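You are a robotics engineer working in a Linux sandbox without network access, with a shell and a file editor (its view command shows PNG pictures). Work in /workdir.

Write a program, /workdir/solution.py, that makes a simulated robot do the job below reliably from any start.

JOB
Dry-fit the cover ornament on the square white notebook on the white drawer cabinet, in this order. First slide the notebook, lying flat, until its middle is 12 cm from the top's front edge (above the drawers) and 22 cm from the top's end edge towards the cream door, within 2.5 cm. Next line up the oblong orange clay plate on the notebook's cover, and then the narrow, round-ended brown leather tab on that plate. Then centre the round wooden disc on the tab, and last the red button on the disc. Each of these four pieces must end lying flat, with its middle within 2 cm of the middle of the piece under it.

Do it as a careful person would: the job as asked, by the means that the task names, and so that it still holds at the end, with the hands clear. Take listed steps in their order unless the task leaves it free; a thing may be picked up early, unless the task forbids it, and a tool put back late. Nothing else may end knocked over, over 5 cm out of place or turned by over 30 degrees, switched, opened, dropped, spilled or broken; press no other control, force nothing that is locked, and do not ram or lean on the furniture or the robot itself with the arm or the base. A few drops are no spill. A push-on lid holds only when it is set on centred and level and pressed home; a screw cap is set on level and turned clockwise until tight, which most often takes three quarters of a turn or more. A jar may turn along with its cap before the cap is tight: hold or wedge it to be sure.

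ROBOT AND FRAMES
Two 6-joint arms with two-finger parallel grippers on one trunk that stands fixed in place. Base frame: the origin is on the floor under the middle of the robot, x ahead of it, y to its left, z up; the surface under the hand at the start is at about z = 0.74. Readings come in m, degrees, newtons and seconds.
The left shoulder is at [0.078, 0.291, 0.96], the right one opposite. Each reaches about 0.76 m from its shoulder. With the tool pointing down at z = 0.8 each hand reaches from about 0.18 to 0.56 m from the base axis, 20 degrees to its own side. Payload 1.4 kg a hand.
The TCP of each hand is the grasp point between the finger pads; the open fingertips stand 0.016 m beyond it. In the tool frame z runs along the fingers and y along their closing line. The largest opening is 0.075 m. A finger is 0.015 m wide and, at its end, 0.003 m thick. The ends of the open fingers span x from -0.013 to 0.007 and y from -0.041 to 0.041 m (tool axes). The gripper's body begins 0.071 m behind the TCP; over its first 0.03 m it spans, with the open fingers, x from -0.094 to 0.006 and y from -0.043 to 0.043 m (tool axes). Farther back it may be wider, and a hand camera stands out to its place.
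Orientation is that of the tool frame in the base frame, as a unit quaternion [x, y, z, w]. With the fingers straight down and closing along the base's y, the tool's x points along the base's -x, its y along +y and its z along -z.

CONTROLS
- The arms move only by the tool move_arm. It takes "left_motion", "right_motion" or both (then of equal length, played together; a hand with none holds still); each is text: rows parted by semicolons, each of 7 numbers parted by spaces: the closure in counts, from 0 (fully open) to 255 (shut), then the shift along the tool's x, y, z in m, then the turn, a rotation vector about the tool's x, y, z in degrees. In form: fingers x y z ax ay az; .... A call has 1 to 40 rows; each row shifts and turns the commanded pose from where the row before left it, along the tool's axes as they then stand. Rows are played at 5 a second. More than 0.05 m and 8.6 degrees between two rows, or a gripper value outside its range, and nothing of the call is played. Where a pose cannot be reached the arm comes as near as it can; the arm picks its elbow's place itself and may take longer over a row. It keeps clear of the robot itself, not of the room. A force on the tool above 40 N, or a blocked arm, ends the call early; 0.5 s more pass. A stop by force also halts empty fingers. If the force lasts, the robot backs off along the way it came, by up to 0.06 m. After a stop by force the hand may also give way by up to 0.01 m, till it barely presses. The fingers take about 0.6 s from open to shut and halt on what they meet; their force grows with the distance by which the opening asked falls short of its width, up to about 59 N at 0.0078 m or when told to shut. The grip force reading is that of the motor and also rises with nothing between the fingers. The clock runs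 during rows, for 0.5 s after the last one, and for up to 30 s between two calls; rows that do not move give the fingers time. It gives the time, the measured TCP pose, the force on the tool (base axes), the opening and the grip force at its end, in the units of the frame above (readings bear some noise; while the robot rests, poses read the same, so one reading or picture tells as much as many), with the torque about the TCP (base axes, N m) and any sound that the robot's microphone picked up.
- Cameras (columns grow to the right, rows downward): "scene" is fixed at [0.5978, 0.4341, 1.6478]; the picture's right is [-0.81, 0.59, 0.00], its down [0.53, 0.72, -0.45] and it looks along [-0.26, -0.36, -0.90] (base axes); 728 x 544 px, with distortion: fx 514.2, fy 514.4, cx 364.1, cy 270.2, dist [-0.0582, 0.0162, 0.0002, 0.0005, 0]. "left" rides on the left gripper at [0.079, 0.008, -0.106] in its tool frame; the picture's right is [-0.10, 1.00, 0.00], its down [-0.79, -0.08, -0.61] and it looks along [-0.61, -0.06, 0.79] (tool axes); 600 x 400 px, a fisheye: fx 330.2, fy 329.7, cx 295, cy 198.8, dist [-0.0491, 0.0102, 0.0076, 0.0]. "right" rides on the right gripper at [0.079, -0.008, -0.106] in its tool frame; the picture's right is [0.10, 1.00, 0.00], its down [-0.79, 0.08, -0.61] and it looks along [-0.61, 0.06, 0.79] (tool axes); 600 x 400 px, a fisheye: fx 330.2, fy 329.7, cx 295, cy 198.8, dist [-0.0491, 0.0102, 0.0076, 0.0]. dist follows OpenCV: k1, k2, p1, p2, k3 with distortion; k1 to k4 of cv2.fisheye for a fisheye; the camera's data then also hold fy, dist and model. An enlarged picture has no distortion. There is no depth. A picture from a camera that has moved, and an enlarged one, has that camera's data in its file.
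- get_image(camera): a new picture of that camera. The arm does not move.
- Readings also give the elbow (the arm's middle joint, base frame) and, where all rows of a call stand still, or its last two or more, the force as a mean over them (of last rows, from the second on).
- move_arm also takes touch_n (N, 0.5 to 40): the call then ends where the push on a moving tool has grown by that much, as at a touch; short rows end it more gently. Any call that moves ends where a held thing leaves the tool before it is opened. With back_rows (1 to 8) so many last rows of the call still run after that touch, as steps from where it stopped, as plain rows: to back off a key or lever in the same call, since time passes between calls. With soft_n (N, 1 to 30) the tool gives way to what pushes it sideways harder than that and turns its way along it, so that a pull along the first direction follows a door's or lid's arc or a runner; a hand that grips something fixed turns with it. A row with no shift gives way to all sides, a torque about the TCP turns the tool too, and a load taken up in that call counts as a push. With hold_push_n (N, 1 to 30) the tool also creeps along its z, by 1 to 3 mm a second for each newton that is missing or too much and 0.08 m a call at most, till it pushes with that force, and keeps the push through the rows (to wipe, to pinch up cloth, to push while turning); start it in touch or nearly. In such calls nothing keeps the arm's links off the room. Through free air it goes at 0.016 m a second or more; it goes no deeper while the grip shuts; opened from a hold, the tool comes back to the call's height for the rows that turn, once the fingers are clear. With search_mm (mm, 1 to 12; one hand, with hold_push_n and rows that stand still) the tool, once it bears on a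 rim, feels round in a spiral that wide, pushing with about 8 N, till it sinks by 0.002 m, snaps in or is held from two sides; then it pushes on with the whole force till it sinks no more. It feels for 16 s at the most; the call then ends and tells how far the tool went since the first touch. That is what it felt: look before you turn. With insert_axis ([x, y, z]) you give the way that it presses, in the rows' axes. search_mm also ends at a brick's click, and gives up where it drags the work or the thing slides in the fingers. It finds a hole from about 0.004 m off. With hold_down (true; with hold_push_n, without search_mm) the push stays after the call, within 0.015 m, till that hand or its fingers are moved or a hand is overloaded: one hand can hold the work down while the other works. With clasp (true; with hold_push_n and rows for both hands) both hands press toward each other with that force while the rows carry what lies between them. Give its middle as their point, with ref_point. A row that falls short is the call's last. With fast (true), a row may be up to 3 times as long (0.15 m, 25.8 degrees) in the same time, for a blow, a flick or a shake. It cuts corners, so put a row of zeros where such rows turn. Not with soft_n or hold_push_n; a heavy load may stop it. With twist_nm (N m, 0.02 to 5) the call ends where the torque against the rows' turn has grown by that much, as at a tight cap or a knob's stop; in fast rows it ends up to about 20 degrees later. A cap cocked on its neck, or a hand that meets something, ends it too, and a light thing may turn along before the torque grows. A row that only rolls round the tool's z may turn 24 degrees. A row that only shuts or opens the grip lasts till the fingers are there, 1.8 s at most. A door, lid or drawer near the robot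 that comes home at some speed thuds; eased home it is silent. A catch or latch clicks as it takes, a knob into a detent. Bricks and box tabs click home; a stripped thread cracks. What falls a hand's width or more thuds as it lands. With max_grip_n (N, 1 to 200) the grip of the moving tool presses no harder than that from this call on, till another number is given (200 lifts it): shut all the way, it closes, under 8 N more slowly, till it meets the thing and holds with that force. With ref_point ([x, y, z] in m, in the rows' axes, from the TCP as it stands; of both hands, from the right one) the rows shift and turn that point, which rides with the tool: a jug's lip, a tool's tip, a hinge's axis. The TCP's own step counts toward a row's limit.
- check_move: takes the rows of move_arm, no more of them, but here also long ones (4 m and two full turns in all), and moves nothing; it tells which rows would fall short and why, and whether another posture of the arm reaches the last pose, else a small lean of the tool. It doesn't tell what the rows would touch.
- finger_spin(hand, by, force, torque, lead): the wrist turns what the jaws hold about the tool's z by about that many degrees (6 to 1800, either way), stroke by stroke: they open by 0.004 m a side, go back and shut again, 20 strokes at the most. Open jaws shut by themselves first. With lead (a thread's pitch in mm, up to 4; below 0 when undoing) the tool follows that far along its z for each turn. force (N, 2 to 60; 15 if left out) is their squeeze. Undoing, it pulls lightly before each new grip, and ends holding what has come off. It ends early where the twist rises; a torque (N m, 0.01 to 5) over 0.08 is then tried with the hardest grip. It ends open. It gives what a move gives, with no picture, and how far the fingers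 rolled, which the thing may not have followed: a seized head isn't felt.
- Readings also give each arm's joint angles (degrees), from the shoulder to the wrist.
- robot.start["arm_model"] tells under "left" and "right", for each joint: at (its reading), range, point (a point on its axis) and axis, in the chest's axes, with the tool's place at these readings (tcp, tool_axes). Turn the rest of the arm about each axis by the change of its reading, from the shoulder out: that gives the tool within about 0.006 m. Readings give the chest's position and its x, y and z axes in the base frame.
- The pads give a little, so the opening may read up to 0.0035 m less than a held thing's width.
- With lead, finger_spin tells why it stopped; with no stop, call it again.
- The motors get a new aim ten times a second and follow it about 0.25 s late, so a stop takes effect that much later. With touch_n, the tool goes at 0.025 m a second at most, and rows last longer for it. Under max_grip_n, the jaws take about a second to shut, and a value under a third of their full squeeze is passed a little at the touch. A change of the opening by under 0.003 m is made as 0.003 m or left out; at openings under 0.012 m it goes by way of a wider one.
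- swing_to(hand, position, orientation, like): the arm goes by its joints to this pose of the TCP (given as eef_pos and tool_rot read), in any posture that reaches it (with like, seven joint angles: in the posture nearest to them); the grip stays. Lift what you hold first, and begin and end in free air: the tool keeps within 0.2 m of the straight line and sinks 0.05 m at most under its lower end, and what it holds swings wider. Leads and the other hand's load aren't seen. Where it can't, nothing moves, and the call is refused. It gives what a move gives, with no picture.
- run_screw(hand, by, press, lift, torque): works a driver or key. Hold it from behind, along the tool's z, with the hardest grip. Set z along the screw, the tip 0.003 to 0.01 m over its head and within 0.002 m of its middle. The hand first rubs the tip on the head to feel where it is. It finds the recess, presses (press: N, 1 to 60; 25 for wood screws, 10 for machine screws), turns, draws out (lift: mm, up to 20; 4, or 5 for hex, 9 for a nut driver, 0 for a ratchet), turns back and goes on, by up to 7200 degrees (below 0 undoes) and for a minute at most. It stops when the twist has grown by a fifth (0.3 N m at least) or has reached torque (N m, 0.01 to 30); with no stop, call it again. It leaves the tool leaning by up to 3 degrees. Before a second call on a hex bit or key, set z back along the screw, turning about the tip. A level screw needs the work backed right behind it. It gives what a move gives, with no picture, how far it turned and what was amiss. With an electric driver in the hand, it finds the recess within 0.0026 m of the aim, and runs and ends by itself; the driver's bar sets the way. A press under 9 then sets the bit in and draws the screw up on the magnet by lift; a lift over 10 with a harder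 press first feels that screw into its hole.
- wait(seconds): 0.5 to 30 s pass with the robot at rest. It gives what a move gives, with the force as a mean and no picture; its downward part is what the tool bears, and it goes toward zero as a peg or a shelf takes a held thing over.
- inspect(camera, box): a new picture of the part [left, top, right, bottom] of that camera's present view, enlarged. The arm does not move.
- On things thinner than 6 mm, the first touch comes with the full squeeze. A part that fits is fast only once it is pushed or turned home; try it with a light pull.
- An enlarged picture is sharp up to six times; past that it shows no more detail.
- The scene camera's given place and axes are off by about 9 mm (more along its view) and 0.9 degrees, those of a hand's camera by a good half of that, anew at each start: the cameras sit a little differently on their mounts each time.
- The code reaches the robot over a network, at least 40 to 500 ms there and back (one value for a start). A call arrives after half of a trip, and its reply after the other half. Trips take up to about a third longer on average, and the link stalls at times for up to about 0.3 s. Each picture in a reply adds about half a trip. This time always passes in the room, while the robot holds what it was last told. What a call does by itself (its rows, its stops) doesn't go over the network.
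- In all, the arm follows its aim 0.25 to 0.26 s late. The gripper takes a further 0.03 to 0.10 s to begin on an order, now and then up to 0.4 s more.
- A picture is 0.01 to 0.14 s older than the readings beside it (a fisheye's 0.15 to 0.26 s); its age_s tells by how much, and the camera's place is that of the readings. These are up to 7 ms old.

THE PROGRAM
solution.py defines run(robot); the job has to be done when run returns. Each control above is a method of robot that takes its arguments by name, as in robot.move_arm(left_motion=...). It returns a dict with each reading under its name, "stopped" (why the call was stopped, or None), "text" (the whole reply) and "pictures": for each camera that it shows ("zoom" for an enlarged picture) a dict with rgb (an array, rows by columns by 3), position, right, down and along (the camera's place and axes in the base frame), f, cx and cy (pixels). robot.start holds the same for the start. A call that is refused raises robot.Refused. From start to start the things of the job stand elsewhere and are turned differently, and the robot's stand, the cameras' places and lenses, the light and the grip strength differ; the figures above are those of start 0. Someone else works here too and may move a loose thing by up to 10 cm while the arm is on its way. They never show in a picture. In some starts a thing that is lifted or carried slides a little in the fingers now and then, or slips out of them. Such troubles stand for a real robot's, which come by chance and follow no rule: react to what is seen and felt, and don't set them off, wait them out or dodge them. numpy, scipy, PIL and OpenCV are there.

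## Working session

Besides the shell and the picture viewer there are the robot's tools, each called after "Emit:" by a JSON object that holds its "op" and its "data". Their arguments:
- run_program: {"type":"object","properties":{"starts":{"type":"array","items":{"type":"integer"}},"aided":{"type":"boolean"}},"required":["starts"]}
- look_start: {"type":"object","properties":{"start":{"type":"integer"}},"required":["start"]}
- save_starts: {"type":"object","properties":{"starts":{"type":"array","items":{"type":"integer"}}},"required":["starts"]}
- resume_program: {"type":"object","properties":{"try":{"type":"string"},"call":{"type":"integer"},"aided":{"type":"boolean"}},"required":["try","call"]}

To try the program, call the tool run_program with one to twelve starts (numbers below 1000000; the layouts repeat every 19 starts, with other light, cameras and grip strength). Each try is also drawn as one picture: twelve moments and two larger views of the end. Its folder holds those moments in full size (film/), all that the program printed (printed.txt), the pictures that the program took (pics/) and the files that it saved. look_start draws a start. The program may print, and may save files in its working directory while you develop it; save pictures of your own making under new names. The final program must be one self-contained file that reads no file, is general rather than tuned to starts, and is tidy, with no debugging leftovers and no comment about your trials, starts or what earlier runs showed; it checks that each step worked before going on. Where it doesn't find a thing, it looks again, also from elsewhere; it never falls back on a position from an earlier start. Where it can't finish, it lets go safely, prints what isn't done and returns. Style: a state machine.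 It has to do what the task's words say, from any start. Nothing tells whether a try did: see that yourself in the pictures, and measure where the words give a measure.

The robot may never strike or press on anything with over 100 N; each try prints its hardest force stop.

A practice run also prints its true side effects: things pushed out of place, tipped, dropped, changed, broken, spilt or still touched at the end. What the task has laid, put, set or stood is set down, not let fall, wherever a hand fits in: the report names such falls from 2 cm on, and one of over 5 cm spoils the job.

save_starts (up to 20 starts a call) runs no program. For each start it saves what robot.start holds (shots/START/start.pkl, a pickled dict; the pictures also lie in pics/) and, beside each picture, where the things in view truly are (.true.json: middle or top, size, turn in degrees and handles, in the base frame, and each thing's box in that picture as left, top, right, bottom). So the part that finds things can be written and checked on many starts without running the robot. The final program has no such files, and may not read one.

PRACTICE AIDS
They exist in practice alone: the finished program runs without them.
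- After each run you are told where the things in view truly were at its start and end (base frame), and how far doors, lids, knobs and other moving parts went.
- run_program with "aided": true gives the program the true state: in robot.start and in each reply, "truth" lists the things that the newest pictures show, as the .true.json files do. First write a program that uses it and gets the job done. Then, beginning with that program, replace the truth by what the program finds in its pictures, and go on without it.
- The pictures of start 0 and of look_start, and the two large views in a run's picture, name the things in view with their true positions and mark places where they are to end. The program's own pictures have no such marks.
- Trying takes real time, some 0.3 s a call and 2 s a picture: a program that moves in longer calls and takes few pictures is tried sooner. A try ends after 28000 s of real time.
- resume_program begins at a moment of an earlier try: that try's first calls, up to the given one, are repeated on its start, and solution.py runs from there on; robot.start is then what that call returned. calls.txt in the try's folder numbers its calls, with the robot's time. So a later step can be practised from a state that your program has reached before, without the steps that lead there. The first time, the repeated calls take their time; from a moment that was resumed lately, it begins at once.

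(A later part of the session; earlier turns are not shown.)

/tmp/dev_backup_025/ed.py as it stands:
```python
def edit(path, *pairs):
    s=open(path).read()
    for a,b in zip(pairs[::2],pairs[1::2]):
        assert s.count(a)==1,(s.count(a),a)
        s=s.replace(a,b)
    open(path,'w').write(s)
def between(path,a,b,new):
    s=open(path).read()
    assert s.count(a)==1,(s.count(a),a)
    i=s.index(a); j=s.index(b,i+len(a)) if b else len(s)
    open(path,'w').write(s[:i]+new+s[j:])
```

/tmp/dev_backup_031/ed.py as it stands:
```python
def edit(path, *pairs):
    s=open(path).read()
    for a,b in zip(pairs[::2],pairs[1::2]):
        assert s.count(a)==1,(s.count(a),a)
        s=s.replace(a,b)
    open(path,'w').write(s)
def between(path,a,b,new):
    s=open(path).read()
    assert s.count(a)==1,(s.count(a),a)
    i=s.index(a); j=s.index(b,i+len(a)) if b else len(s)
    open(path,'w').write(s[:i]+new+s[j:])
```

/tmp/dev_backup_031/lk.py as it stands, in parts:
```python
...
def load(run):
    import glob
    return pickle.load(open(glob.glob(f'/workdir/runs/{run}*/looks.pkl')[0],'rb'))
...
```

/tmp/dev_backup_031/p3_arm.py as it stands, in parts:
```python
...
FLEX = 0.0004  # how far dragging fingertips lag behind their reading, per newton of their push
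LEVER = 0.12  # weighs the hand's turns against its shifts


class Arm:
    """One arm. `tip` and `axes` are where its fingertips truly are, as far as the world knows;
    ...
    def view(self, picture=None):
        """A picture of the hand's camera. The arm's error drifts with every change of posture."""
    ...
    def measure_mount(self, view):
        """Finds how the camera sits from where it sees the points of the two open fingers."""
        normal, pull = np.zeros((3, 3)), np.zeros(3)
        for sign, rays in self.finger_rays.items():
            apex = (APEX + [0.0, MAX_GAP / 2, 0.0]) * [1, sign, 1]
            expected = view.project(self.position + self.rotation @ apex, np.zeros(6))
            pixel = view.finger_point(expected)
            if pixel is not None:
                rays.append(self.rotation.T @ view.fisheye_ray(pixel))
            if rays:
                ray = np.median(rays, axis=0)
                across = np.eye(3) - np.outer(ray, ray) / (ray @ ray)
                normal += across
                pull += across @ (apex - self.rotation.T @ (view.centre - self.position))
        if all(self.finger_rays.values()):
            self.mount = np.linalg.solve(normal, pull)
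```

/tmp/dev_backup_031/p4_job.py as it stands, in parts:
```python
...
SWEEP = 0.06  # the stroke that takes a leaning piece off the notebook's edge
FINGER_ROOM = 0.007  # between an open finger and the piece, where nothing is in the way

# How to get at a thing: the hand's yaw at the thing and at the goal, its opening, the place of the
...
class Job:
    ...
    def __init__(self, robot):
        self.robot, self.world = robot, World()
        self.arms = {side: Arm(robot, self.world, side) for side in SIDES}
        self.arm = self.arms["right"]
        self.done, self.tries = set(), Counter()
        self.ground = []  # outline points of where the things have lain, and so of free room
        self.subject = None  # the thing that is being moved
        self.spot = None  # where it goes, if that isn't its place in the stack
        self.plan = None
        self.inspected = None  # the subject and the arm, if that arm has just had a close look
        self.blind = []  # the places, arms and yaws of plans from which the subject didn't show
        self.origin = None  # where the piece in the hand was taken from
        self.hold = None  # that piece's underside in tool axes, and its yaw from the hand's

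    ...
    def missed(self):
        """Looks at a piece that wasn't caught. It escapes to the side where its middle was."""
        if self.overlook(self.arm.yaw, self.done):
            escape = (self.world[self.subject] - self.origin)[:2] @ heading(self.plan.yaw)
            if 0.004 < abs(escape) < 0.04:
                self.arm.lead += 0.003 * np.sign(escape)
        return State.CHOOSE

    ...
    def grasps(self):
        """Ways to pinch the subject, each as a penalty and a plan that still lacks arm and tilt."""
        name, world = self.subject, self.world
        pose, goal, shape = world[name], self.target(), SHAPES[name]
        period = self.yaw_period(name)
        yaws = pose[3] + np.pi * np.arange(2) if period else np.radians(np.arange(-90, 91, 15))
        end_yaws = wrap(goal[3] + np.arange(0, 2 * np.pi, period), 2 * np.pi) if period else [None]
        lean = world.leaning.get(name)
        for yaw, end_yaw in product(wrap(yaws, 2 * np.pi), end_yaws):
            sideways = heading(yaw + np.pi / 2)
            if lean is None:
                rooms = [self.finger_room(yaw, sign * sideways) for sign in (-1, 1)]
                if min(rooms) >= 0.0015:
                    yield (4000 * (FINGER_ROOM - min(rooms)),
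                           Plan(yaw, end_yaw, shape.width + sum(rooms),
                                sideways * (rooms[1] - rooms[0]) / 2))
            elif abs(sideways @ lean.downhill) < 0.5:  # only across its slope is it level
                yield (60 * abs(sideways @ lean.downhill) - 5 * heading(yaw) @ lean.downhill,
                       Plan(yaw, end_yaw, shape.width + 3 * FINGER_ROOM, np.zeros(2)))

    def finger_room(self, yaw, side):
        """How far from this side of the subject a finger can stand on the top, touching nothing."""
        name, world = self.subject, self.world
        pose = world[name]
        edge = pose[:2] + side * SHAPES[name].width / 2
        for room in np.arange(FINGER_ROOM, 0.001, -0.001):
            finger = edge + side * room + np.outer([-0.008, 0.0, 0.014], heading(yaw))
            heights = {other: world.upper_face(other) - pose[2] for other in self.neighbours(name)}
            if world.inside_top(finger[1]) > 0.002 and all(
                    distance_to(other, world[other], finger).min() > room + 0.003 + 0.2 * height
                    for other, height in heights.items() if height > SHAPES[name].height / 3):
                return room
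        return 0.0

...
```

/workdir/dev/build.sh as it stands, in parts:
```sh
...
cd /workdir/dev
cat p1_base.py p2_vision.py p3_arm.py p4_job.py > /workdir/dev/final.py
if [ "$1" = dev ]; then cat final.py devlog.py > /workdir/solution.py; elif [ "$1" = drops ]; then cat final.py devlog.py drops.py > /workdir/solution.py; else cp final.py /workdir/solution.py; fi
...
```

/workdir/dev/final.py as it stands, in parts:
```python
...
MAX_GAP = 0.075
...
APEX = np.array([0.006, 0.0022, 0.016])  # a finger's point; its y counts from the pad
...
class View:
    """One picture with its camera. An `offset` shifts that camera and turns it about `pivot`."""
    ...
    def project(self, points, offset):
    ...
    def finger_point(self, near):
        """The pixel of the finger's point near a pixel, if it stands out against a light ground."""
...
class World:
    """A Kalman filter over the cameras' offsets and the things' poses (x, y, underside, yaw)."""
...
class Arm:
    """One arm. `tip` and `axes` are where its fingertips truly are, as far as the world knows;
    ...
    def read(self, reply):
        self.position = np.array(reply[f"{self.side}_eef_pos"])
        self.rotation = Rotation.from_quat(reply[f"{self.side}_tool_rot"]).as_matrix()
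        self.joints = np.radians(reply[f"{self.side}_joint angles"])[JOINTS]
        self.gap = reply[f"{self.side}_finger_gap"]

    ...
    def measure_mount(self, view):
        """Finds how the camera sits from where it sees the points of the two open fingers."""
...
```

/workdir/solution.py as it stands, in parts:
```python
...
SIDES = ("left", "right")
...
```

View /tmp/m1.png

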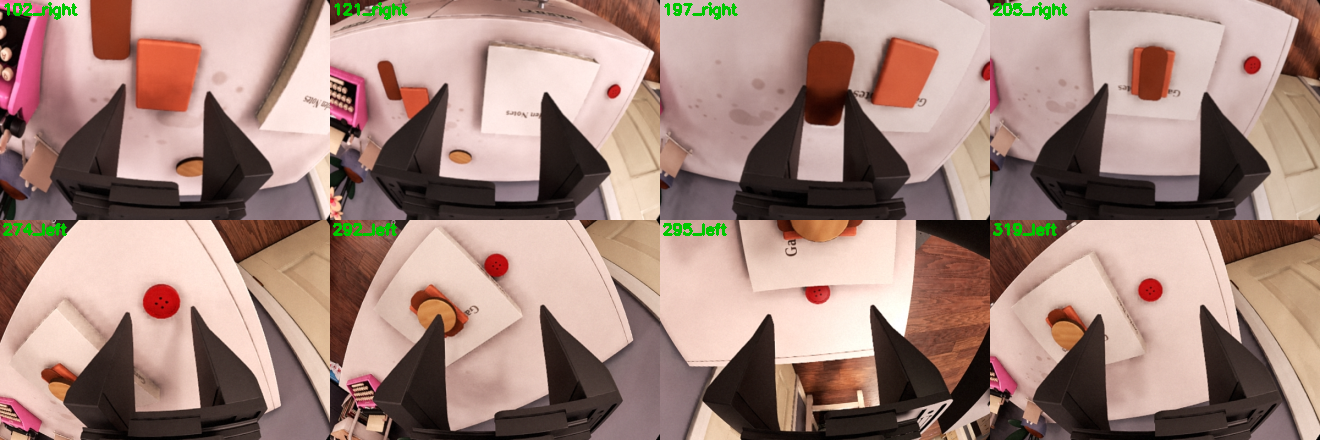

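Emit:
{"op": "run_program", "data": {"starts": [57,58,59,60,61,62,63]}}

```text
start 57: the program ran to its end; ended at 510 s after 279 calls; force stops 0; side effects: none; picture: runs/034_start57/film.png
truly, at the start (base frame, m): notebook middle [0.512, 0.142, 0.75], turned -180.0 degrees; side cabinet top top [0.512, -0.1, 0.74], turned -90.0 degrees; polymer clay slab middle [0.43, -0.127, 0.744], turned 180.0 degrees; stiff leather tab middle [0.446, -0.191, 0.741], turned 180.0 degrees; wooden magnet blank middle [0.589, -0.128, 0.744], turned -160.0 degrees; coat button middle [0.323, 0.236, 0.742], turned 127.0 degrees; typewriter a key middle [0.408, -0.267, 0.772], slid to -0.0 (shut 0.0, open 0.003); typewriter z key middle [0.389, -0.273, 0.766], slid to -0.0 (shut 0.0, open 0.003); typewriter q key middle [0.423, -0.267, 0.778], slid to -0.0 (shut 0.0, open 0.003); typewriter s key middle [0.403, -0.279, 0.772], slid to -0.0 (shut 0.0, open 0.003); typewriter x key middle [0.385, -0.285, 0.766], slid to -0.0 (shut 0.0, open 0.003); typewriter w key middle [0.419, -0.278, 0.778], slid to -0.0 (shut 0.0, open 0.003); typewriter d key middle [0.398, -0.291, 0.772], slid to -0.0 (shut 0.0, open 0.003); typewriter c key middle [0.38, -0.297, 0.766], slid to -0.0 (shut 0.0, open 0.003); typewriter e key middle [0.414, -0.29, 0.778], slid to -0.0 (shut 0.0, open 0.003); typewriter space bar middle [0.363, -0.304, 0.762], slid to -0.0 (shut 0.0, open 0.003)
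truly, at the end (base frame, m): notebook middle [0.42, 0.059, 0.75], turned 178.0 degrees; side cabinet top top [0.512, -0.1, 0.74], turned -90.0 degrees; polymer clay slab middle [0.416, 0.059, 0.764], turned 179.0 degrees; stiff leather tab middle [0.414, 0.057, 0.769], turned 179.0 degrees; wooden magnet blank middle [0.414, 0.057, 0.774], turned -162.0 degrees; coat button middle [0.414, 0.056, 0.781], turned 122.0 degrees; typewriter m key middle [0.361, -0.345, 0.766], slid to -0.0 (shut 0.0, open 0.003); typewriter n key middle [0.365, -0.333, 0.766], slid to -0.0 (shut 0.0, open 0.003); typewriter k key middle [0.374, -0.35, 0.772], slid to -0.0 (shut 0.0, open 0.003); typewriter l key middle [0.369, -0.362, 0.772], slid to -0.0 (shut 0.0, open 0.003); typewriter j key middle [0.379, -0.338, 0.772], slid to -0.0 (shut 0.0, open 0.003); typewriter b key middle [0.37, -0.321, 0.766], slid to -0.0 (shut 0.0, open 0.003); typewriter space bar middle [0.363, -0.304, 0.762], slid to -0.0 (shut 0.0, open 0.003); typewriter o key middle [0.385, -0.361, 0.778], slid to -0.0 (shut 0.0, open 0.003); typewriter h key middle [0.384, -0.326, 0.772], slid to -0.0 (shut 0.0, open 0.003); typewriter i key middle [0.39, -0.35, 0.778], slid to -0.0 (shut 0.0, open 0.003)
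truly, parts that move: typewriter a key slides from 0 (shut) to 3 (open) mm: -0 at the start, -0 to -0 on the way, -0 at the end; typewriter z key slides from 0 (shut) to 3 (open) mm: -0 at the start, -0 to -0 on the way, -0 at the end; typewriter q key slides from 0 (shut) to 3 (open) mm: -0 at the start, -0 to -0 on the way, -0 at the end; typewriter s key slides from 0 (shut) to 3 (open) mm: -0 at the start, -0 to -0 on the way, -0 at the end; typewriter x key slides from 0 (shut) to 3 (open) mm: -0 at the start, -0 to -0 on the way, -0 at the end; typewriter w key slides from 0 (shut) to 3 (open) mm: -0 at the start, -0 to -0 on the way, -0 at the end; typewriter d key slides from 0 (shut) to 3 (open) mm: -0 at the start, -0 to -0 on the way, -0 at the end; typewriter c key slides from 0 (shut) to 3 (open) mm: -0 at the start, -0 to -0 on the way, -0 at the end
Done: the notebook is in its place, with plate, tab, disc and button stacked on it.

start 58: the program ran to its end; ended at 547 s after 300 calls; force stops 0; side effects: none; picture: runs/034_start58/film.png
truly, at the start (base frame, m): notebook middle [0.53, 0.09, 0.75], turned 180.0 degrees; side cabinet top top [0.512, -0.15, 0.74], turned -90.0 degrees; polymer clay slab middle [0.511, -0.189, 0.744], turned 180.0 degrees; stiff leather tab middle [0.398, -0.239, 0.741], turned 180.0 degrees; wooden magnet blank middle [0.545, -0.063, 0.744], turned -95.0 degrees; coat button middle [0.319, 0.154, 0.742], turned -37.0 degrees; typewriter a key middle [0.408, -0.317, 0.772], slid to -0.0 (shut 0.0, open 0.003); typewriter q key middle [0.423, -0.317, 0.778], slid to -0.0 (shut 0.0, open 0.003); typewriter z key middle [0.389, -0.323, 0.766], slid to -0.0 (shut 0.0, open 0.003); typewriter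 s key middle [0.403, -0.329, 0.772], slid to -0.0 (shut 0.0, open 0.003); typewriter w key middle [0.419, -0.328, 0.778], slid to -0.0 (shut 0.0, open 0.003); typewriter x key middle [0.385, -0.335, 0.766], slid to -0.0 (shut 0.0, open 0.003); typewriter e key middle [0.414, -0.34, 0.778], slid to -0.0 (shut 0.0, open 0.003); typewriter d key middle [0.398, -0.341, 0.772], slid to -0.0 (shut 0.0, open 0.003); typewriter c key middle [0.38, -0.347, 0.766], slid to -0.0 (shut 0.0, open 0.003); typewriter r key middle [0.409, -0.352, 0.778], slid to -0.0 (shut 0.0, open 0.003)
truly, at the end (base frame, m): notebook middle [0.416, 0.012, 0.75], turned 176.0 degrees; side cabinet top top [0.512, -0.15, 0.74], turned -90.0 degrees; polymer clay slab middle [0.413, 0.01, 0.764], turned 176.0 degrees; stiff leather tab middle [0.411, 0.009, 0.769], turned 176.0 degrees; wooden magnet blank middle [0.412, 0.009, 0.774], turned -83.0 degrees; coat button middle [0.412, 0.008, 0.781], turned -47.0 degrees; typewriter space bar middle [0.363, -0.354, 0.762], slid to -0.0 (shut 0.0, open 0.003); typewriter v key middle [0.375, -0.359, 0.766], slid to -0.0 (shut 0.0, open 0.003); typewriter c key middle [0.38, -0.347, 0.766], slid to -0.0 (shut 0.0, open 0.003); typewriter b key middle [0.37, -0.371, 0.766], slid to -0.0 (shut 0.0, open 0.003); typewriter x key middle [0.385, -0.335, 0.766], slid to -0.0 (shut 0.0, open 0.003); typewriter n key middle [0.365, -0.383, 0.766], slid to -0.0 (shut 0.0, open 0.003); typewriter g key middle [0.388, -0.364, 0.772], slid to -0.0 (shut 0.0, open 0.003); typewriter f key middle [0.393, -0.353, 0.772], slid to -0.0 (shut 0.0, open 0.003); typewriter h key middle [0.384, -0.376, 0.772], slid to -0.0 (shut 0.0, open 0.003); typewriter z key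 middle [0.389, -0.323, 0.766], slid to -0.0 (shut 0.0, open 0.003)
truly, parts that move: typewriter a key slides from 0 (shut) to 3 (open) mm: -0 at the start, -0 to -0 on the way, -0 at the end; typewriter q key slides from 0 (shut) to 3 (open) mm: -0 at the start, -0 to -0 on the way, -0 at the end; typewriter z key slides from 0 (shut) to 3 (open) mm: -0 at the start, -0 to -0 on the way, -0 at the end; typewriter s key slides from 0 (shut) to 3 (open) mm: -0 at the start, -0 to -0 on the way, -0 at the end; typewriter w key slides from 0 (shut) to 3 (open) mm: -0 at the start, -0 to -0 on the way, -0 at the end; typewriter x key slides from 0 (shut) to 3 (open) mm: -0 at the start, -0 to -0 on the way, -0 at the end; typewriter e key slides from 0 (shut) to 3 (open) mm: -0 at the start, -0 to -0 on the way, -0 at the end; typewriter d key slides from 0 (shut) to 3 (open) mm: -0 at the start, -0 to -0 on the way, -0 at the end
Done: the notebook is in its place, with plate, tab, disc and button stacked on it.

start 59: the program ran to its end; ended at 574 s after 316 calls; force stops 0; side effects: none; picture: runs/034_start59/film.png
truly, at the start (base frame, m): notebook middle [0.53, 0.09, 0.75], turned 180.0 degrees; side cabinet top top [0.512, -0.15, 0.74], turned -90.0 degrees; polymer clay slab middle [0.477, -0.212, 0.744], turned 180.0 degrees; stiff leather tab middle [0.398, -0.221, 0.741], turned 180.0 degrees; wooden magnet blank middle [0.578, -0.243, 0.744], turned 177.0 degrees; coat button middle [0.34, 0.189, 0.742], turned -107.0 degrees; typewriter a key middle [0.408, -0.317, 0.772], slid to -0.0 (shut 0.0, open 0.003); typewriter z key middle [0.389, -0.323, 0.766], slid to -0.0 (shut 0.0, open 0.003); typewriter q key middle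 [0.423, -0.317, 0.778], slid to -0.0 (shut 0.0, open 0.003); typewriter s key middle [0.403, -0.329, 0.772], slid to -0.0 (shut 0.0, open 0.003); typewriter w key middle [0.419, -0.328, 0.778], slid to -0.0 (shut 0.0, open 0.003); typewriter x key middle [0.385, -0.335, 0.766], slid to -0.0 (shut 0.0, open 0.003); typewriter d key middle [0.398, -0.341, 0.772], slid to -0.0 (shut 0.0, open 0.003); typewriter e key middle [0.414, -0.34, 0.778], slid to -0.0 (shut 0.0, open 0.003); typewriter c key middle [0.38, -0.347, 0.766], slid to -0.0 (shut 0.0, open 0.003); typewriter space bar middle [0.363, -0.354, 0.762], slid to -0.0 (shut 0.0, open 0.003)
truly, at the end (base frame, m): notebook middle [0.412, 0.006, 0.75], turned 177.0 degrees; side cabinet top top [0.512, -0.15, 0.74], turned -90.0 degrees; polymer clay slab middle [0.474, -0.253, 0.744], turned -173.0 degrees; stiff leather tab middle [0.396, -0.221, 0.741], turned -179.0 degrees; wooden magnet blank middle [0.578, -0.243, 0.744], turned 177.0 degrees; coat button middle [0.34, 0.189, 0.742], turned -107.0 degrees; typewriter space bar middle [0.361, -0.359, 0.762], slid to -0.0 (shut 0.0, open 0.003); typewriter v key middle [0.373, -0.363, 0.766], slid to -0.0 (shut 0.0, open 0.003); typewriter c key middle [0.378, -0.352, 0.766], slid to -0.0 (shut 0.0, open 0.003); typewriter b key middle [0.368, -0.375, 0.766], slid to -0.0 (shut 0.0, open 0.003); typewriter x key middle [0.383, -0.34, 0.766], slid to -0.0 (shut 0.0, open 0.003); typewriter g key middle [0.386, -0.369, 0.772], slid to -0.0 (shut 0.0, open 0.003); typewriter f key middle [0.391, -0.357, 0.772], slid to -0.0 (shut 0.0, open 0.003); typewriter n key middle [0.363, -0.387, 0.766], slid to -0.0 (shut 0.0, open 0.003); typewriter h key middle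 [0.381, -0.381, 0.772], slid to -0.0 (shut 0.0, open 0.003); typewriter z key middle [0.388, -0.328, 0.766], slid to -0.0 (shut 0.0, open 0.003)
truly, parts that move: typewriter a key slides from 0 (shut) to 3 (open) mm: -0 at the start, -0 to -0 on the way, -0 at the end; typewriter z key slides from 0 (shut) to 3 (open) mm: -0 at the start, -0 to -0 on the way, -0 at the end; typewriter q key slides from 0 (shut) to 3 (open) mm: -0 at the start, -0 to -0 on the way, -0 at the end; typewriter s key slides from 0 (shut) to 3 (open) mm: -0 at the start, -0 to -0 on the way, -0 at the end; typewriter w key slides from 0 (shut) to 3 (open) mm: -0 at the start, -0 to -0 on the way, -0 at the end; typewriter x key slides from 0 (shut) to 3 (open) mm: -0 at the start, -0 to -0 on the way, -0 at the end; typewriter d key slides from 0 (shut) to 3 (open) mm: -0 at the start, -0 to -0 on the way, -0 at the end; typewriter e key slides from 0 (shut) to 3 (open) mm: -0 at the start, -0 to -0 on the way, -0 at the end
Not done: plate, tab, disc, button not in place.

start 60: the program ran to its end; ended at 608 s after 347 calls; force stops 1, the hardest at 40 N; side effects: none; picture: runs/034_start60/film.png
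truly, at the start (base frame, m): notebook middle [0.53, 0.14, 0.75], turned 180.0 degrees; side cabinet top top [0.512, -0.1, 0.74], turned -90.0 degrees; polymer clay slab middle [0.476, -0.181, 0.744], turned 180.0 degrees; stiff leather tab middle [0.381, -0.184, 0.741], turned 180.0 degrees; wooden magnet blank middle [0.546, -0.053, 0.744], turned 137.0 degrees; coat button middle [0.337, 0.235, 0.742], turned 146.0 degrees; typewriter a key middle [0.408, -0.267, 0.772], slid to -0.0 (shut 0.0, open 0.003); typewriter q key middle [0.423, -0.267, 0.778], slid to -0.0 (shut 0.0, open 0.003); typewriter z key middle [0.389, -0.273, 0.766], slid to -0.0 (shut 0.0, open 0.003); typewriter s key middle [0.403, -0.279, 0.772], slid to -0.0 (shut 0.0, open 0.003); typewriter w key middle [0.419, -0.278, 0.778], slid to -0.0 (shut 0.0, open 0.003); typewriter x key middle [0.385, -0.285, 0.766], slid to -0.0 (shut 0.0, open 0.003); typewriter d key middle [0.398, -0.291, 0.772], slid to -0.0 (shut 0.0, open 0.003); typewriter e key middle [0.414, -0.29, 0.778], slid to -0.0 (shut 0.0, open 0.003); typewriter c key middle [0.38, -0.297, 0.766], slid to -0.0 (shut 0.0, open 0.003); typewriter f key middle [0.393, -0.303, 0.772], slid to -0.0 (shut 0.0, open 0.003)
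truly, at the end (base frame, m): notebook middle [0.416, 0.057, 0.75], turned 175.0 degrees; side cabinet top top [0.512, -0.1, 0.74], turned -90.0 degrees; polymer clay slab middle [0.414, 0.059, 0.764], turned 174.0 degrees; stiff leather tab middle [0.412, 0.059, 0.769], turned 174.0 degrees; wooden magnet blank middle [0.413, 0.059, 0.774], turned 138.0 degrees; coat button middle [0.413, 0.057, 0.781], turned 141.0 degrees; typewriter m key middle [0.361, -0.345, 0.766], slid to -0.0 (shut 0.0, open 0.003); typewriter n key middle [0.365, -0.333, 0.766], slid to -0.0 (shut 0.0, open 0.003); typewriter space bar middle [0.363, -0.304, 0.762], slid to -0.0 (shut 0.0, open 0.003); typewriter b key middle [0.37, -0.321, 0.766], slid to -0.0 (shut 0.0, open 0.003); typewriter k key middle [0.374, -0.35, 0.772], slid to -0.0 (shut 0.0, open 0.003); typewriter j key middle [0.379, -0.338, 0.772], slid to -0.0 (shut 0.0, open 0.003); typewriter l key middle [0.369, -0.362, 0.772], slid to -0.0 (shut 0.0, open 0.003); typewriter v key middle [0.375, -0.309, 0.766], slid to -0.0 (shut 0.0, open 0.003); typewriter h key middle [0.384, -0.326, 0.772], slid to -0.0 (shut 0.0, open 0.003); typewriter g key middle [0.388, -0.314, 0.772], slid to -0.0 (shut 0.0, open 0.003)
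truly, parts that move: typewriter a key slides from 0 (shut) to 3 (open) mm: -0 at the start, -0 to -0 on the way, -0 at the end; typewriter q key slides from 0 (shut) to 3 (open) mm: -0 at the start, -0 to -0 on the way, -0 at the end; typewriter z key slides from 0 (shut) to 3 (open) mm: -0 at the start, -0 to -0 on the way, -0 at the end; typewriter s key slides from 0 (shut) to 3 (open) mm: -0 at the start, -0 to -0 on the way, -0 at the end; typewriter w key slides from 0 (shut) to 3 (open) mm: -0 at the start, -0 to -0 on the way, -0 at the end; typewriter x key slides from 0 (shut) to 3 (open) mm: -0 at the start, -0 to -0 on the way, -0 at the end; typewriter d key slides from 0 (shut) to 3 (open) mm: -0 at the start, -0 to -0 on the way, -0 at the end; typewriter e key slides from 0 (shut) to 3 (open) mm: -0 at the start, -0 to -0 on the way, -0 at the end
Done: the notebook is in its place, with plate, tab, disc and button stacked on it.

start 61: the program ran to its end; ended at 546 s after 273 calls; force stops 0; side effects: none; picture: runs/034_start61/film.png
truly, at the start (base frame, m): notebook middle [0.53, 0.14, 0.75], turned 180.0 degrees; side cabinet top top [0.512, -0.1, 0.74], turned -90.0 degrees; polymer clay slab middle [0.475, -0.174, 0.744], turned 180.0 degrees; stiff leather tab middle [0.481, -0.117, 0.741], turned 180.0 degrees; wooden magnet blank middle [0.536, -0.056, 0.744], turned -81.0 degrees; coat button middle [0.35, 0.184, 0.742], turned 4.0 degrees; typewriter a key middle [0.408, -0.267, 0.772], slid to -0.0 (shut 0.0, open 0.003); typewriter z key middle [0.389, -0.273, 0.766], slid to -0.0 (shut 0.0, open 0.003); typewriter q key middle [0.423, -0.267, 0.778], slid to -0.0 (shut 0.0, open 0.003); typewriter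 s key middle [0.403, -0.279, 0.772], slid to -0.0 (shut 0.0, open 0.003); typewriter w key middle [0.419, -0.278, 0.778], slid to -0.0 (shut 0.0, open 0.003); typewriter x key middle [0.385, -0.285, 0.766], slid to -0.0 (shut 0.0, open 0.003); typewriter d key middle [0.398, -0.291, 0.772], slid to -0.0 (shut 0.0, open 0.003); typewriter e key middle [0.414, -0.29, 0.778], slid to -0.0 (shut 0.0, open 0.003); typewriter c key middle [0.38, -0.297, 0.766], slid to -0.0 (shut 0.0, open 0.003); typewriter space bar middle [0.363, -0.304, 0.762], slid to -0.0 (shut 0.0, open 0.003)
truly, at the end (base frame, m): notebook middle [0.418, 0.063, 0.75], turned 177.0 degrees; side cabinet top top [0.512, -0.1, 0.74], turned -90.0 degrees; polymer clay slab middle [0.417, 0.062, 0.764], turned 178.0 degrees; stiff leather tab middle [0.415, 0.061, 0.769], turned 178.0 degrees; wooden magnet blank middle [0.419, 0.065, 0.774], turned -80.0 degrees; coat button middle [0.417, 0.065, 0.781], turned -29.0 degrees; typewriter m key middle [0.361, -0.345, 0.766], slid to -0.0 (shut 0.0, open 0.003); typewriter n key middle [0.365, -0.333, 0.766], slid to -0.0 (shut 0.0, open 0.003); typewriter k key middle [0.374, -0.35, 0.772], slid to -0.0 (shut 0.0, open 0.003); typewriter l key middle [0.369, -0.362, 0.772], slid to -0.0 (shut 0.0, open 0.003); typewriter j key middle [0.379, -0.338, 0.772], slid to -0.0 (shut 0.0, open 0.003); typewriter b key middle [0.37, -0.321, 0.766], slid to -0.0 (shut 0.0, open 0.003); typewriter space bar middle [0.363, -0.304, 0.762], slid to -0.0 (shut 0.0, open 0.003); typewriter h key middle [0.384, -0.326, 0.772], slid to -0.0 (shut 0.0, open 0.003); typewriter o key middle [0.385, -0.361, 0.778], slid to -0.0 (shut 0.0, open 0.003); typewriter i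 key middle [0.39, -0.35, 0.778], slid to -0.0 (shut 0.0, open 0.003)
truly, parts that move: typewriter a key slides from 0 (shut) to 3 (open) mm: -0 at the start, -0 to -0 on the way, -0 at the end; typewriter z key slides from 0 (shut) to 3 (open) mm: -0 at the start, -0 to -0 on the way, -0 at the end; typewriter q key slides from 0 (shut) to 3 (open) mm: -0 at the start, -0 to -0 on the way, -0 at the end; typewriter s key slides from 0 (shut) to 3 (open) mm: -0 at the start, -0 to -0 on the way, -0 at the end; typewriter w key slides from 0 (shut) to 3 (open) mm: -0 at the start, -0 to -0 on the way, -0 at the end; typewriter x key slides from 0 (shut) to 3 (open) mm: -0 at the start, -0 to -0 on the way, -0 at the end; typewriter d key slides from 0 (shut) to 3 (open) mm: -0 at the start, -0 to -0 on the way, -0 at the end; typewriter e key slides from 0 (shut) to 3 (open) mm: -0 at the start, -0 to -0 on the way, -0 at the end
Done: the notebook is in its place, with plate, tab, disc and button stacked on it.

start 62: the program ran to its end; ended at 633 s after 299 calls; force stops 0; side effects: none; picture: runs/034_start62/film.png
truly, at the start (base frame, m): notebook middle [0.53, 0.14, 0.75], turned 180.0 degrees; side cabinet top top [0.512, -0.1, 0.74], turned -90.0 degrees; polymer clay slab middle [0.434, -0.088, 0.744], turned 180.0 degrees; stiff leather tab middle [0.352, -0.186, 0.741], turned 180.0 degrees; wooden magnet blank middle [0.584, -0.149, 0.744], turned 29.0 degrees; coat button middle [0.452, 0.264, 0.742], turned 41.0 degrees; typewriter a key middle [0.408, -0.267, 0.772], slid to -0.0 (shut 0.0, open 0.003); typewriter z key middle [0.389, -0.273, 0.766], slid to -0.0 (shut 0.0, open 0.003); typewriter q key middle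 [0.423, -0.267, 0.778], slid to -0.0 (shut 0.0, open 0.003); typewriter s key middle [0.403, -0.279, 0.772], slid to -0.0 (shut 0.0, open 0.003); typewriter w key middle [0.419, -0.278, 0.778], slid to -0.0 (shut 0.0, open 0.003); typewriter x key middle [0.385, -0.285, 0.766], slid to -0.0 (shut 0.0, open 0.003); typewriter d key middle [0.398, -0.291, 0.772], slid to -0.0 (shut 0.0, open 0.003); typewriter e key middle [0.414, -0.29, 0.778], slid to -0.0 (shut 0.0, open 0.003); typewriter c key middle [0.38, -0.297, 0.766], slid to -0.0 (shut 0.0, open 0.003); typewriter space bar middle [0.363, -0.304, 0.762], slid to -0.0 (shut 0.0, open 0.003)
truly, at the end (base frame, m): notebook middle [0.416, 0.062, 0.75], turned 178.0 degrees; side cabinet top top [0.512, -0.1, 0.74], turned -90.0 degrees; polymer clay slab middle [0.414, 0.063, 0.764], turned 178.0 degrees; stiff leather tab middle [0.41, 0.06, 0.769], turned 178.0 degrees; wooden magnet blank middle [0.414, 0.064, 0.774], turned 30.0 degrees; coat button middle [0.415, 0.063, 0.781], turned 66.0 degrees; typewriter n key middle [0.365, -0.333, 0.766], slid to -0.0 (shut 0.0, open 0.003); typewriter m key middle [0.361, -0.345, 0.766], slid to -0.0 (shut 0.0, open 0.003); typewriter space bar middle [0.363, -0.304, 0.762], slid to -0.0 (shut 0.0, open 0.003); typewriter b key middle [0.37, -0.321, 0.766], slid to -0.0 (shut 0.0, open 0.003); typewriter j key middle [0.379, -0.338, 0.772], slid to -0.0 (shut 0.0, open 0.003); typewriter k key middle [0.374, -0.35, 0.772], slid to -0.0 (shut 0.0, open 0.003); typewriter h key middle [0.384, -0.326, 0.772], slid to -0.0 (shut 0.0, open 0.003); typewriter l key middle [0.369, -0.362, 0.772], slid to -0.0 (shut 0.0, open 0.003); typewriter v key middle [0.375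, -0.309, 0.766], slid to -0.0 (shut 0.0, open 0.003); typewriter g key middle [0.388, -0.314, 0.772], slid to -0.0 (shut 0.0, open 0.003)
truly, parts that move: typewriter a key slides from 0 (shut) to 3 (open) mm: -0 at the start, -0 to -0 on the way, -0 at the end; typewriter z key slides from 0 (shut) to 3 (open) mm: -0 at the start, -0 to -0 on the way, -0 at the end; typewriter q key slides from 0 (shut) to 3 (open) mm: -0 at the start, -0 to -0 on the way, -0 at the end; typewriter s key slides from 0 (shut) to 3 (open) mm: -0 at the start, -0 to -0 on the way, -0 at the end; typewriter w key slides from 0 (shut) to 3 (open) mm: -0 at the start, -0 to -0 on the way, -0 at the end; typewriter x key slides from 0 (shut) to 3 (open) mm: -0 at the start, -0 to -0 on the way, -0 at the end; typewriter d key slides from 0 (shut) to 3 (open) mm: -0 at the start, -0 to -0 on the way, -0 at the end; typewriter e key slides from 0 (shut) to 3 (open) mm: -0 at the start, -0 to -0 on the way, -0 at the end
Done: the notebook is in its place, with plate, tab, disc and button stacked on it.

start 63: the program ran to its end; ended at 502 s after 264 calls; force stops 0; side effects: none; picture: runs/034_start63/film.png
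truly, at the start (base frame, m): notebook middle [0.58, 0.09, 0.75], turned 180.0 degrees; side cabinet top top [0.562, -0.15, 0.74], turned -90.0 degrees; polymer clay slab middle [0.448, -0.111, 0.744], turned 180.0 degrees; stiff leather tab middle [0.498, -0.218, 0.741], turned 180.0 degrees; wooden magnet blank middle [0.597, -0.18, 0.744], turned -102.0 degrees; coat button middle [0.377, 0.142, 0.742], turned 159.0 degrees; typewriter a key middle [0.458, -0.317, 0.772], slid to -0.0 (shut 0.0, open 0.003); typewriter z key middle [0.439, -0.323, 0.766], slid to -0.0 (shut 0.0, open 0.003); typewriter q key middle [0.473, -0.317, 0.778], slid to -0.0 (shut 0.0, open 0.003); typewriter s key middle [0.453, -0.329, 0.772], slid to -0.0 (shut 0.0, open 0.003); typewriter x key middle [0.435, -0.335, 0.766], slid to -0.0 (shut 0.0, open 0.003); typewriter w key middle [0.469, -0.328, 0.778], slid to -0.0 (shut 0.0, open 0.003); typewriter d key middle [0.448, -0.341, 0.772], slid to -0.0 (shut 0.0, open 0.003); typewriter e key middle [0.464, -0.34, 0.778], slid to -0.0 (shut 0.0, open 0.003); typewriter c key middle [0.43, -0.347, 0.766], slid to -0.0 (shut 0.0, open 0.003); typewriter space bar middle [0.413, -0.354, 0.762], slid to -0.0 (shut 0.0, open 0.003)
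truly, at the end (base frame, m): notebook middle [0.471, 0.011, 0.75], turned -178.0 degrees; side cabinet top top [0.562, -0.15, 0.74], turned -90.0 degrees; polymer clay slab middle [0.468, 0.011, 0.764], turned -178.0 degrees; stiff leather tab middle [0.467, 0.01, 0.769], turned -177.0 degrees; wooden magnet blank middle [0.469, 0.013, 0.774], turned -95.0 degrees; coat button middle [0.467, 0.013, 0.781], turned 154.0 degrees; typewriter space bar middle [0.413, -0.354, 0.762], slid to -0.0 (shut 0.0, open 0.003); typewriter b key middle [0.42, -0.371, 0.766], slid to -0.0 (shut 0.0, open 0.003); typewriter n key middle [0.415, -0.383, 0.766], slid to -0.0 (shut 0.0, open 0.003); typewriter v key middle [0.425, -0.359, 0.766], slid to -0.0 (shut 0.0, open 0.003); typewriter m key middle [0.411, -0.395, 0.766], slid to -0.0 (shut 0.0, open 0.003); typewriter c key middle [0.43, -0.347, 0.766], slid to -0.0 (shut 0.0, open 0.003); typewriter x key middle [0.435, -0.335, 0.766], slid to -0.0 (shut 0.0, open 0.003); typewriter h key middle [0.434, -0.376, 0.772], slid to -0.0 (shut 0.0, open 0.003); typewriter j key middle [0.429, -0.388, 0.772], slid to -0.0 (shut 0.0, open 0.003); typewriter g key middle [0.438, -0.365, 0.772], slid to -0.0 (shut 0.0, open 0.003)
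truly, parts that move: typewriter a key slides from 0 (shut) to 3 (open) mm: -0 at the start, -0 to -0 on the way, -0 at the end; typewriter z key slides from 0 (shut) to 3 (open) mm: -0 at the start, -0 to -0 on the way, -0 at the end; typewriter q key slides from 0 (shut) to 3 (open) mm: -0 at the start, -0 to -0 on the way, -0 at the end; typewriter s key slides from 0 (shut) to 3 (open) mm: -0 at the start, -0 to -0 on the way, -0 at the end; typewriter x key slides from 0 (shut) to 3 (open) mm: -0 at the start, -0 to -0 on the way, -0 at the end; typewriter w key slides from 0 (shut) to 3 (open) mm: -0 at the start, -0 to -0 on the way, -0 at the end; typewriter d key slides from 0 (shut) to 3 (open) mm: -0 at the start, -0 to -0 on the way, -0 at the end; typewriter e key slides from 0 (shut) to 3 (open) mm: -0 at the start, -0 to -0 on the way, -0 at the end
Done: the notebook is in its place, with plate, tab, disc and button stacked on it.
```

```bash
cd /workdir/runs/034_start59 && python3 - <<'EOF'
import glob,cv2,numpy as np
fs=[f for f in sorted(glob.glob('pics/*.png')) if not f[5:].startswith('000')]
print(len(fs),[f[5:-4] for f in fs])
fs=[f for f in fs if 'right' in f][1:25]
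ims=[]
for f in fs:
    im=cv2.resize(cv2.imread(f)[:300,75:525],(270,180),interpolation=cv2.INTER_AREA); cv2.putText(im,f[5:-4],(2,14),0,.5,(0,200,0),2); ims.append(im)
while len(ims)%6: ims.append(np.zeros_like(ims[0]))
cv2.imwrite('/tmp/m1.png',np.vstack([np.hstack(ims[i:i+6]) for i in range(0,len(ims),6)]))
EOF
```

```text
41 ['005_right', '011_left', '015_left', '021_right', '025_right', '029_right', '033_right', '040_left', '070_left', '074_left', '079_left', '102_left', '105_left', '112_right', '119_right', '136_right', '139_right', '146_right', '163_right', '166_right', '173_right', '190_right', '193_right', '199_right', '219_right', '222_right', '227_right', '245_right', '248_right', '254_right', '274_right', '277_right', '282_right', '299_right', '302_right', '312_right', '317_right', '334_right', '337_right', '342_right', '359_right']
```

View /tmp/m1.png

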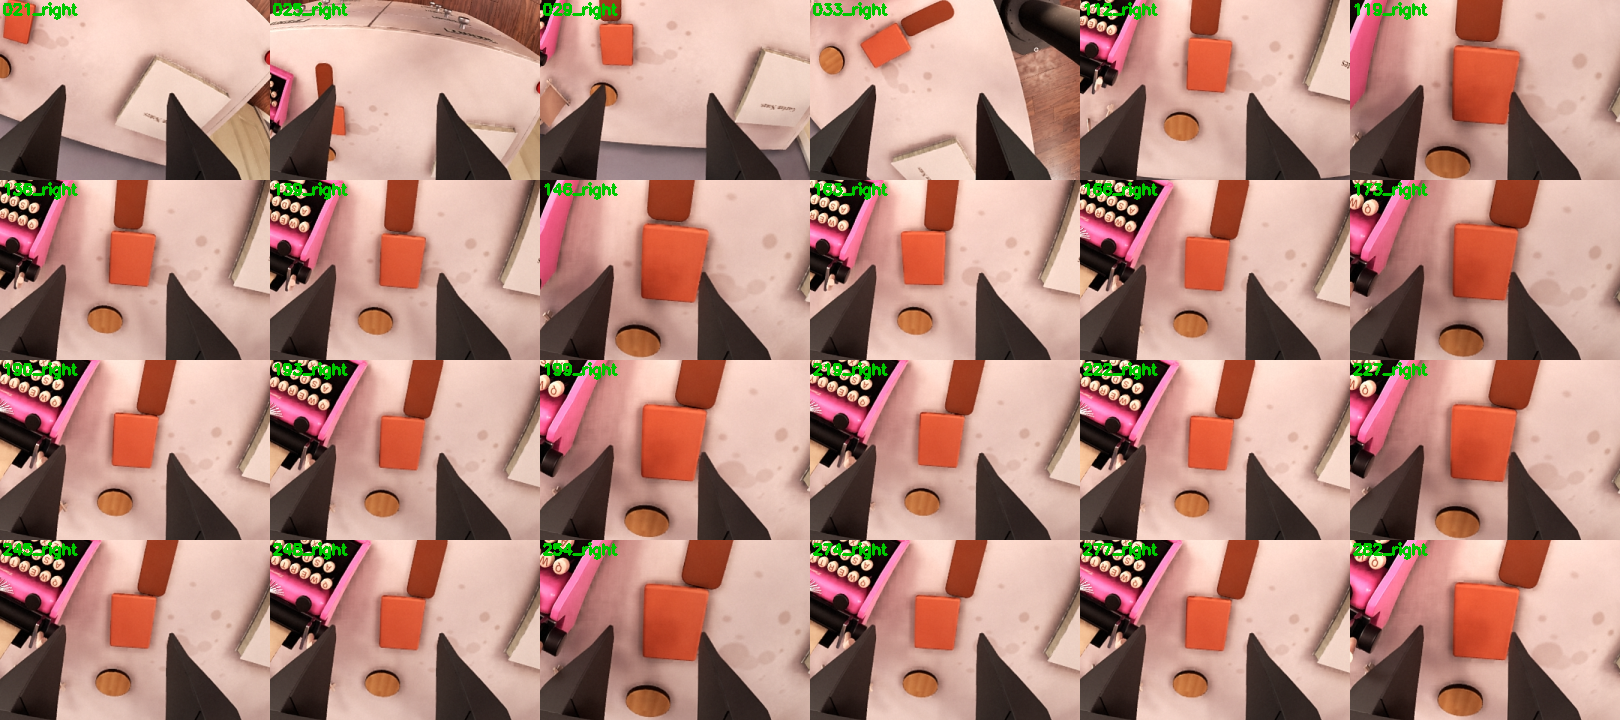

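Emit:
{"op": "save_starts", "data": {"starts": [59]}}

```text
shots/59: start.pkl, pics/000_scene.true.json, pics/000_right.true.json, pics/000_left.true.json
```

```bash
cd /workdir/dev && cat > mnt.py <<'EOF'
import pickle,sys,glob,json,types
exec(''.join(open(f'/workdir/dev/{p}.py').read() for p in('p1_base','p2_vision','p3_arm')))
np.set_printoptions(precision=1,suppress=True,linewidth=200)
n=sys.argv[1]; side=sys.argv[2]
S=pickle.load(open(f'/workdir/shots/{n}/start.pkl','rb'))
arm=Arm(types.SimpleNamespace(start=S),World(),side); v0=View(S['pictures'][side],side,arm.position)
exp={s:v0.project(arm.position+arm.rotation@((APEX+[0,MAX_GAP/2,0])*[1,s,1]),np.zeros(6)) for s in(-1,1)}; print('expected',exp)
d=glob.glob(f'/workdir/runs/*_start{n}')[-1]; ims=[]
for f in sorted(glob.glob(d+f'/pics/*_{side}.json'))[:16]:
    j=json.load(open(f)); j['rgb']=cv2.imread(f[:-4]+'png')[...,::-1].copy(); v=View(j,side)
    px={s:v.finger_point(exp[s]) for s in exp}; print(f.split('/')[-1][:3],[None if px[s] is None else px[s]-exp[s] for s in exp],end=' | ')
    v2=View({**S['pictures'][side],'rgb':j['rgb']},side,arm.position); arm.measure_mount(v2) if not f.endswith(f'000_{side}.json') else 0; print(None if arm.mount is None else arm.mount*1000)
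    row=[]
    for s in exp:
        im=j['rgb'][...,::-1].copy(); cv2.circle(im,tuple(exp[s].round().astype(int)),2,(255,0,0),-1)
        if px[s] is not None: cv2.circle(im,tuple(px[s].round().astype(int)),2,(0,255,0),-1)
        c=exp[s].round().astype(int); cv2.rectangle(im,tuple(c+[-30,-35]),tuple(c+[30,55]),(0,255,255),1); row.append(im[c[1]-50:c[1]+70,c[0]-45:c[0]+45])
    ims.append(np.hstack(row))
while len(ims)%8: ims.append(np.zeros_like(ims[0]))
cv2.imwrite('/tmp/m1.png',np.vstack([np.hstack(ims[i:i+8]) for i in range(0,len(ims),8)]))
EOF
sleep 20; python3 mnt.py 59 right
```

```text
expected {-1: array([205.7, 154.5]), 1: array([383.1, 169. ])}
000 [None, array([-22.3, -14.3])] | None
005 [None, array([-22.3, -14.3])] | None
021 [None, array([-22.3, -14.3])] | None
025 [None, array([-22.2, -14.3])] | None
029 [None, array([-22.3, -14.3])] | None
033 [None, array([-22.4, -14.3])] | None
112 [None, array([-22.3, -14.3])] | None
119 [array([-13.6, -13. ]), None] | [ -0.6   9.  -10. ]
136 [None, array([-22.4, -14.7])] | [ -0.6   9.  -10. ]
139 [None, array([-22.4, -14.7])] | [ -0.6   9.  -10. ]
146 [array([-13.6, -13. ]), None] | [ -0.6   9.  -10. ]
163 [None, array([-22.8, -14.7])] | [ -0.6   9.  -10. ]
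166 [None, array([-22.8, -14.3])] | [ -0.6   9.  -10. ]
173 [array([-13. , -13.3]), None] | [ -0.6   9.  -10. ]
190 [None, array([-22.4, -14.3])] | [ -0.6   9.  -10.1]
193 [None, array([-22.3, -14.3])] | [ -0.6   9.  -10. ]
```

View /tmp/m1.png

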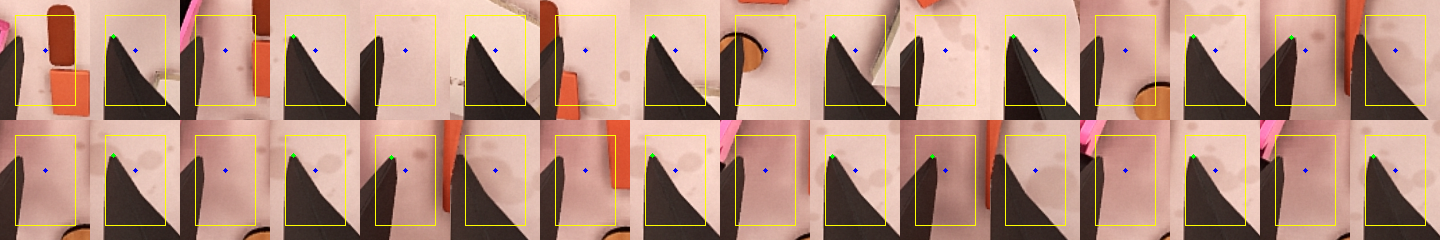

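```bash
cd /workdir/dev && cp /workdir/solution.py /tmp/solution_v032.py && python3 - <<'EOF'
from ed import *
edit('p3_arm.py',
'''            pixel = view.finger_point(expected)
            if pixel is not None:
''','''            finds = (view.finger_point(expected + step) for step in FINGER_SEARCH)
            pixel = next((find for find in finds if find is not None), None)
            if pixel is not None:
''',
'''LEVER = 0.12  # weighs the hand's turns against its shifts
''','''LEVER = 0.12  # weighs the hand's turns against its shifts
# Where to seek a finger's point in the hand's picture, in pixels from where it should be.
FINGER_SEARCH = sorted(product((0, -22, 22, -44, 44), (0, -30, 30)), key=np.linalg.norm)
''')
edit('p4_job.py',
'''FINGER_ROOM = 0.007  # between an open finger and the piece, where nothing is in the way
''','''FINGER_ROOM = 0.007  # between an open finger and the piece, at first and if nothing is in the way
''',
'''        self.plan = None
        self.inspected = None''','''        self.plan = None
        self.room = FINGER_ROOM  # grows with each miss
        self.inspected = None''',
'''        """Looks at a piece that wasn't caught. It escapes to the side where its middle was."""
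''','''        """Looks at a piece that wasn't caught. It escapes to the side where its middle was."""
        self.room = min(self.room + 0.003, 0.013)
''',
'''                    yield (4000 * (FINGER_ROOM - min(rooms)),
''','''                    yield (4000 * max(FINGER_ROOM - min(rooms), 0.0),
''',
'''np.arange(FINGER_ROOM, 0.001, -0.001)''','''np.arange(self.room, 0.001, -0.001)''')
EOF
cat > fsearch.py <<'EOF'
import pickle,sys,glob,json,types,multiprocessing as mp
exec(''.join(open(f'/workdir/dev/{p}.py').read() for p in('p1_base','p2_vision','p3_arm')))
np.set_printoptions(precision=1,suppress=True,linewidth=200); cv2.setNumThreads(1)
def find(v,e):
    for k,s in enumerate(FINGER_SEARCH):
        p=v.finger_point(e+s)
        if p is not None: return k,p-e
def one(f):
    S=pickle.load(open(f,'rb')); out={}
    for side in SIDES:
        arm=Arm(types.SimpleNamespace(start=S),World(),side); v=View(S['pictures'][side],side,arm.position)
        out[side]=[find(v,v.project(arm.position+arm.rotation@((APEX+[0,MAX_GAP/2,0])*[1,s,1]),np.zeros(6))) for s in(-1,1)],arm.mount
    return f.split('/')[-2],out
if __name__=='__main__':
    with mp.Pool(2) as p: R=p.map(one,sorted(glob.glob('/workdir/shots/*/start.pkl')))
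    print(len(R),'starts')
    for side in SIDES:
        M=np.array([r[side][1] for _,r in R if r[side][1] is not None])*1000
        print(side,'both found',len(M),'one',sum(sum(x is not None for x in r[side][0])==1 for _,r in R),'std',M.std(0) if len(M) else '','max',np.abs(M).max(0) if len(M) else '')
        for n,r in R:
            if any(x and x[0] for x in r[side][0]): print('  ',n,r[side][0],None if r[side][1] is None else r[side][1]*1000)
EOF
ls ../shots | wc -l
```

```text
20
```

Emit:
{"op": "save_starts", "data": {"starts": [1000,1001,1002,1003,1004,1005,1006,1007,1008,1009,1010,1011,1012,1013,1014,1015,1016,1017,1018,1019]}}

```text
shots/1000: start.pkl, pics/000_scene.true.json, pics/000_right.true.json, pics/000_left.true.json
shots/1001: start.pkl, pics/000_scene.true.json, pics/000_right.true.json, pics/000_left.true.json
shots/1002: start.pkl, pics/000_scene.true.json, pics/000_right.true.json, pics/000_left.true.json
shots/1003: start.pkl, pics/000_scene.true.json, pics/000_right.true.json, pics/000_left.true.json
shots/1004: start.pkl, pics/000_scene.true.json, pics/000_right.true.json, pics/000_left.true.json
shots/1005: start.pkl, pics/000_scene.true.json, pics/000_right.true.json, pics/000_left.true.json
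shots/1006: start.pkl, pics/000_scene.true.json, pics/000_right.true.json, pics/000_left.true.json
shots/1007: start.pkl, pics/000_scene.true.json, pics/000_right.true.json, pics/000_left.true.json
shots/1008: start.pkl, pics/000_scene.true.json, pics/000_right.true.json, pics/000_left.true.json
shots/1009: start.pkl, pics/000_scene.true.json, pics/000_right.true.json, pics/000_left.true.json
shots/1010: start.pkl, pics/000_scene.true.json, pics/000_right.true.json, pics/000_left.true.json
shots/1011: start.pkl, pics/000_scene.true.json, pics/000_right.true.json, pics/000_left.true.json
shots/1012: start.pkl, pics/000_scene.true.json, pics/000_right.true.json, pics/000_left.true.json
shots/1013: start.pkl, pics/000_scene.true.json, pics/000_right.true.json, pics/000_left.true.json
shots/1014: start.pkl, pics/000_scene.true.json, pics/000_right.true.json, pics/000_left.true.json
shots/1015: start.pkl, pics/000_scene.true.json, pics/000_right.true.json, pics/000_left.true.json
shots/1016: start.pkl, pics/000_scene.true.json, pics/000_right.true.json, pics/000_left.true.json
shots/1017: start.pkl, pics/000_scene.true.json, pics/000_right.true.json, pics/000_left.true.json
shots/1018: start.pkl, pics/000_scene.true.json, pics/000_right.true.json, pics/000_left.true.json
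shots/1019: start.pkl, pics/000_scene.true.json, pics/000_right.true.json, pics/000_left.true.json
```

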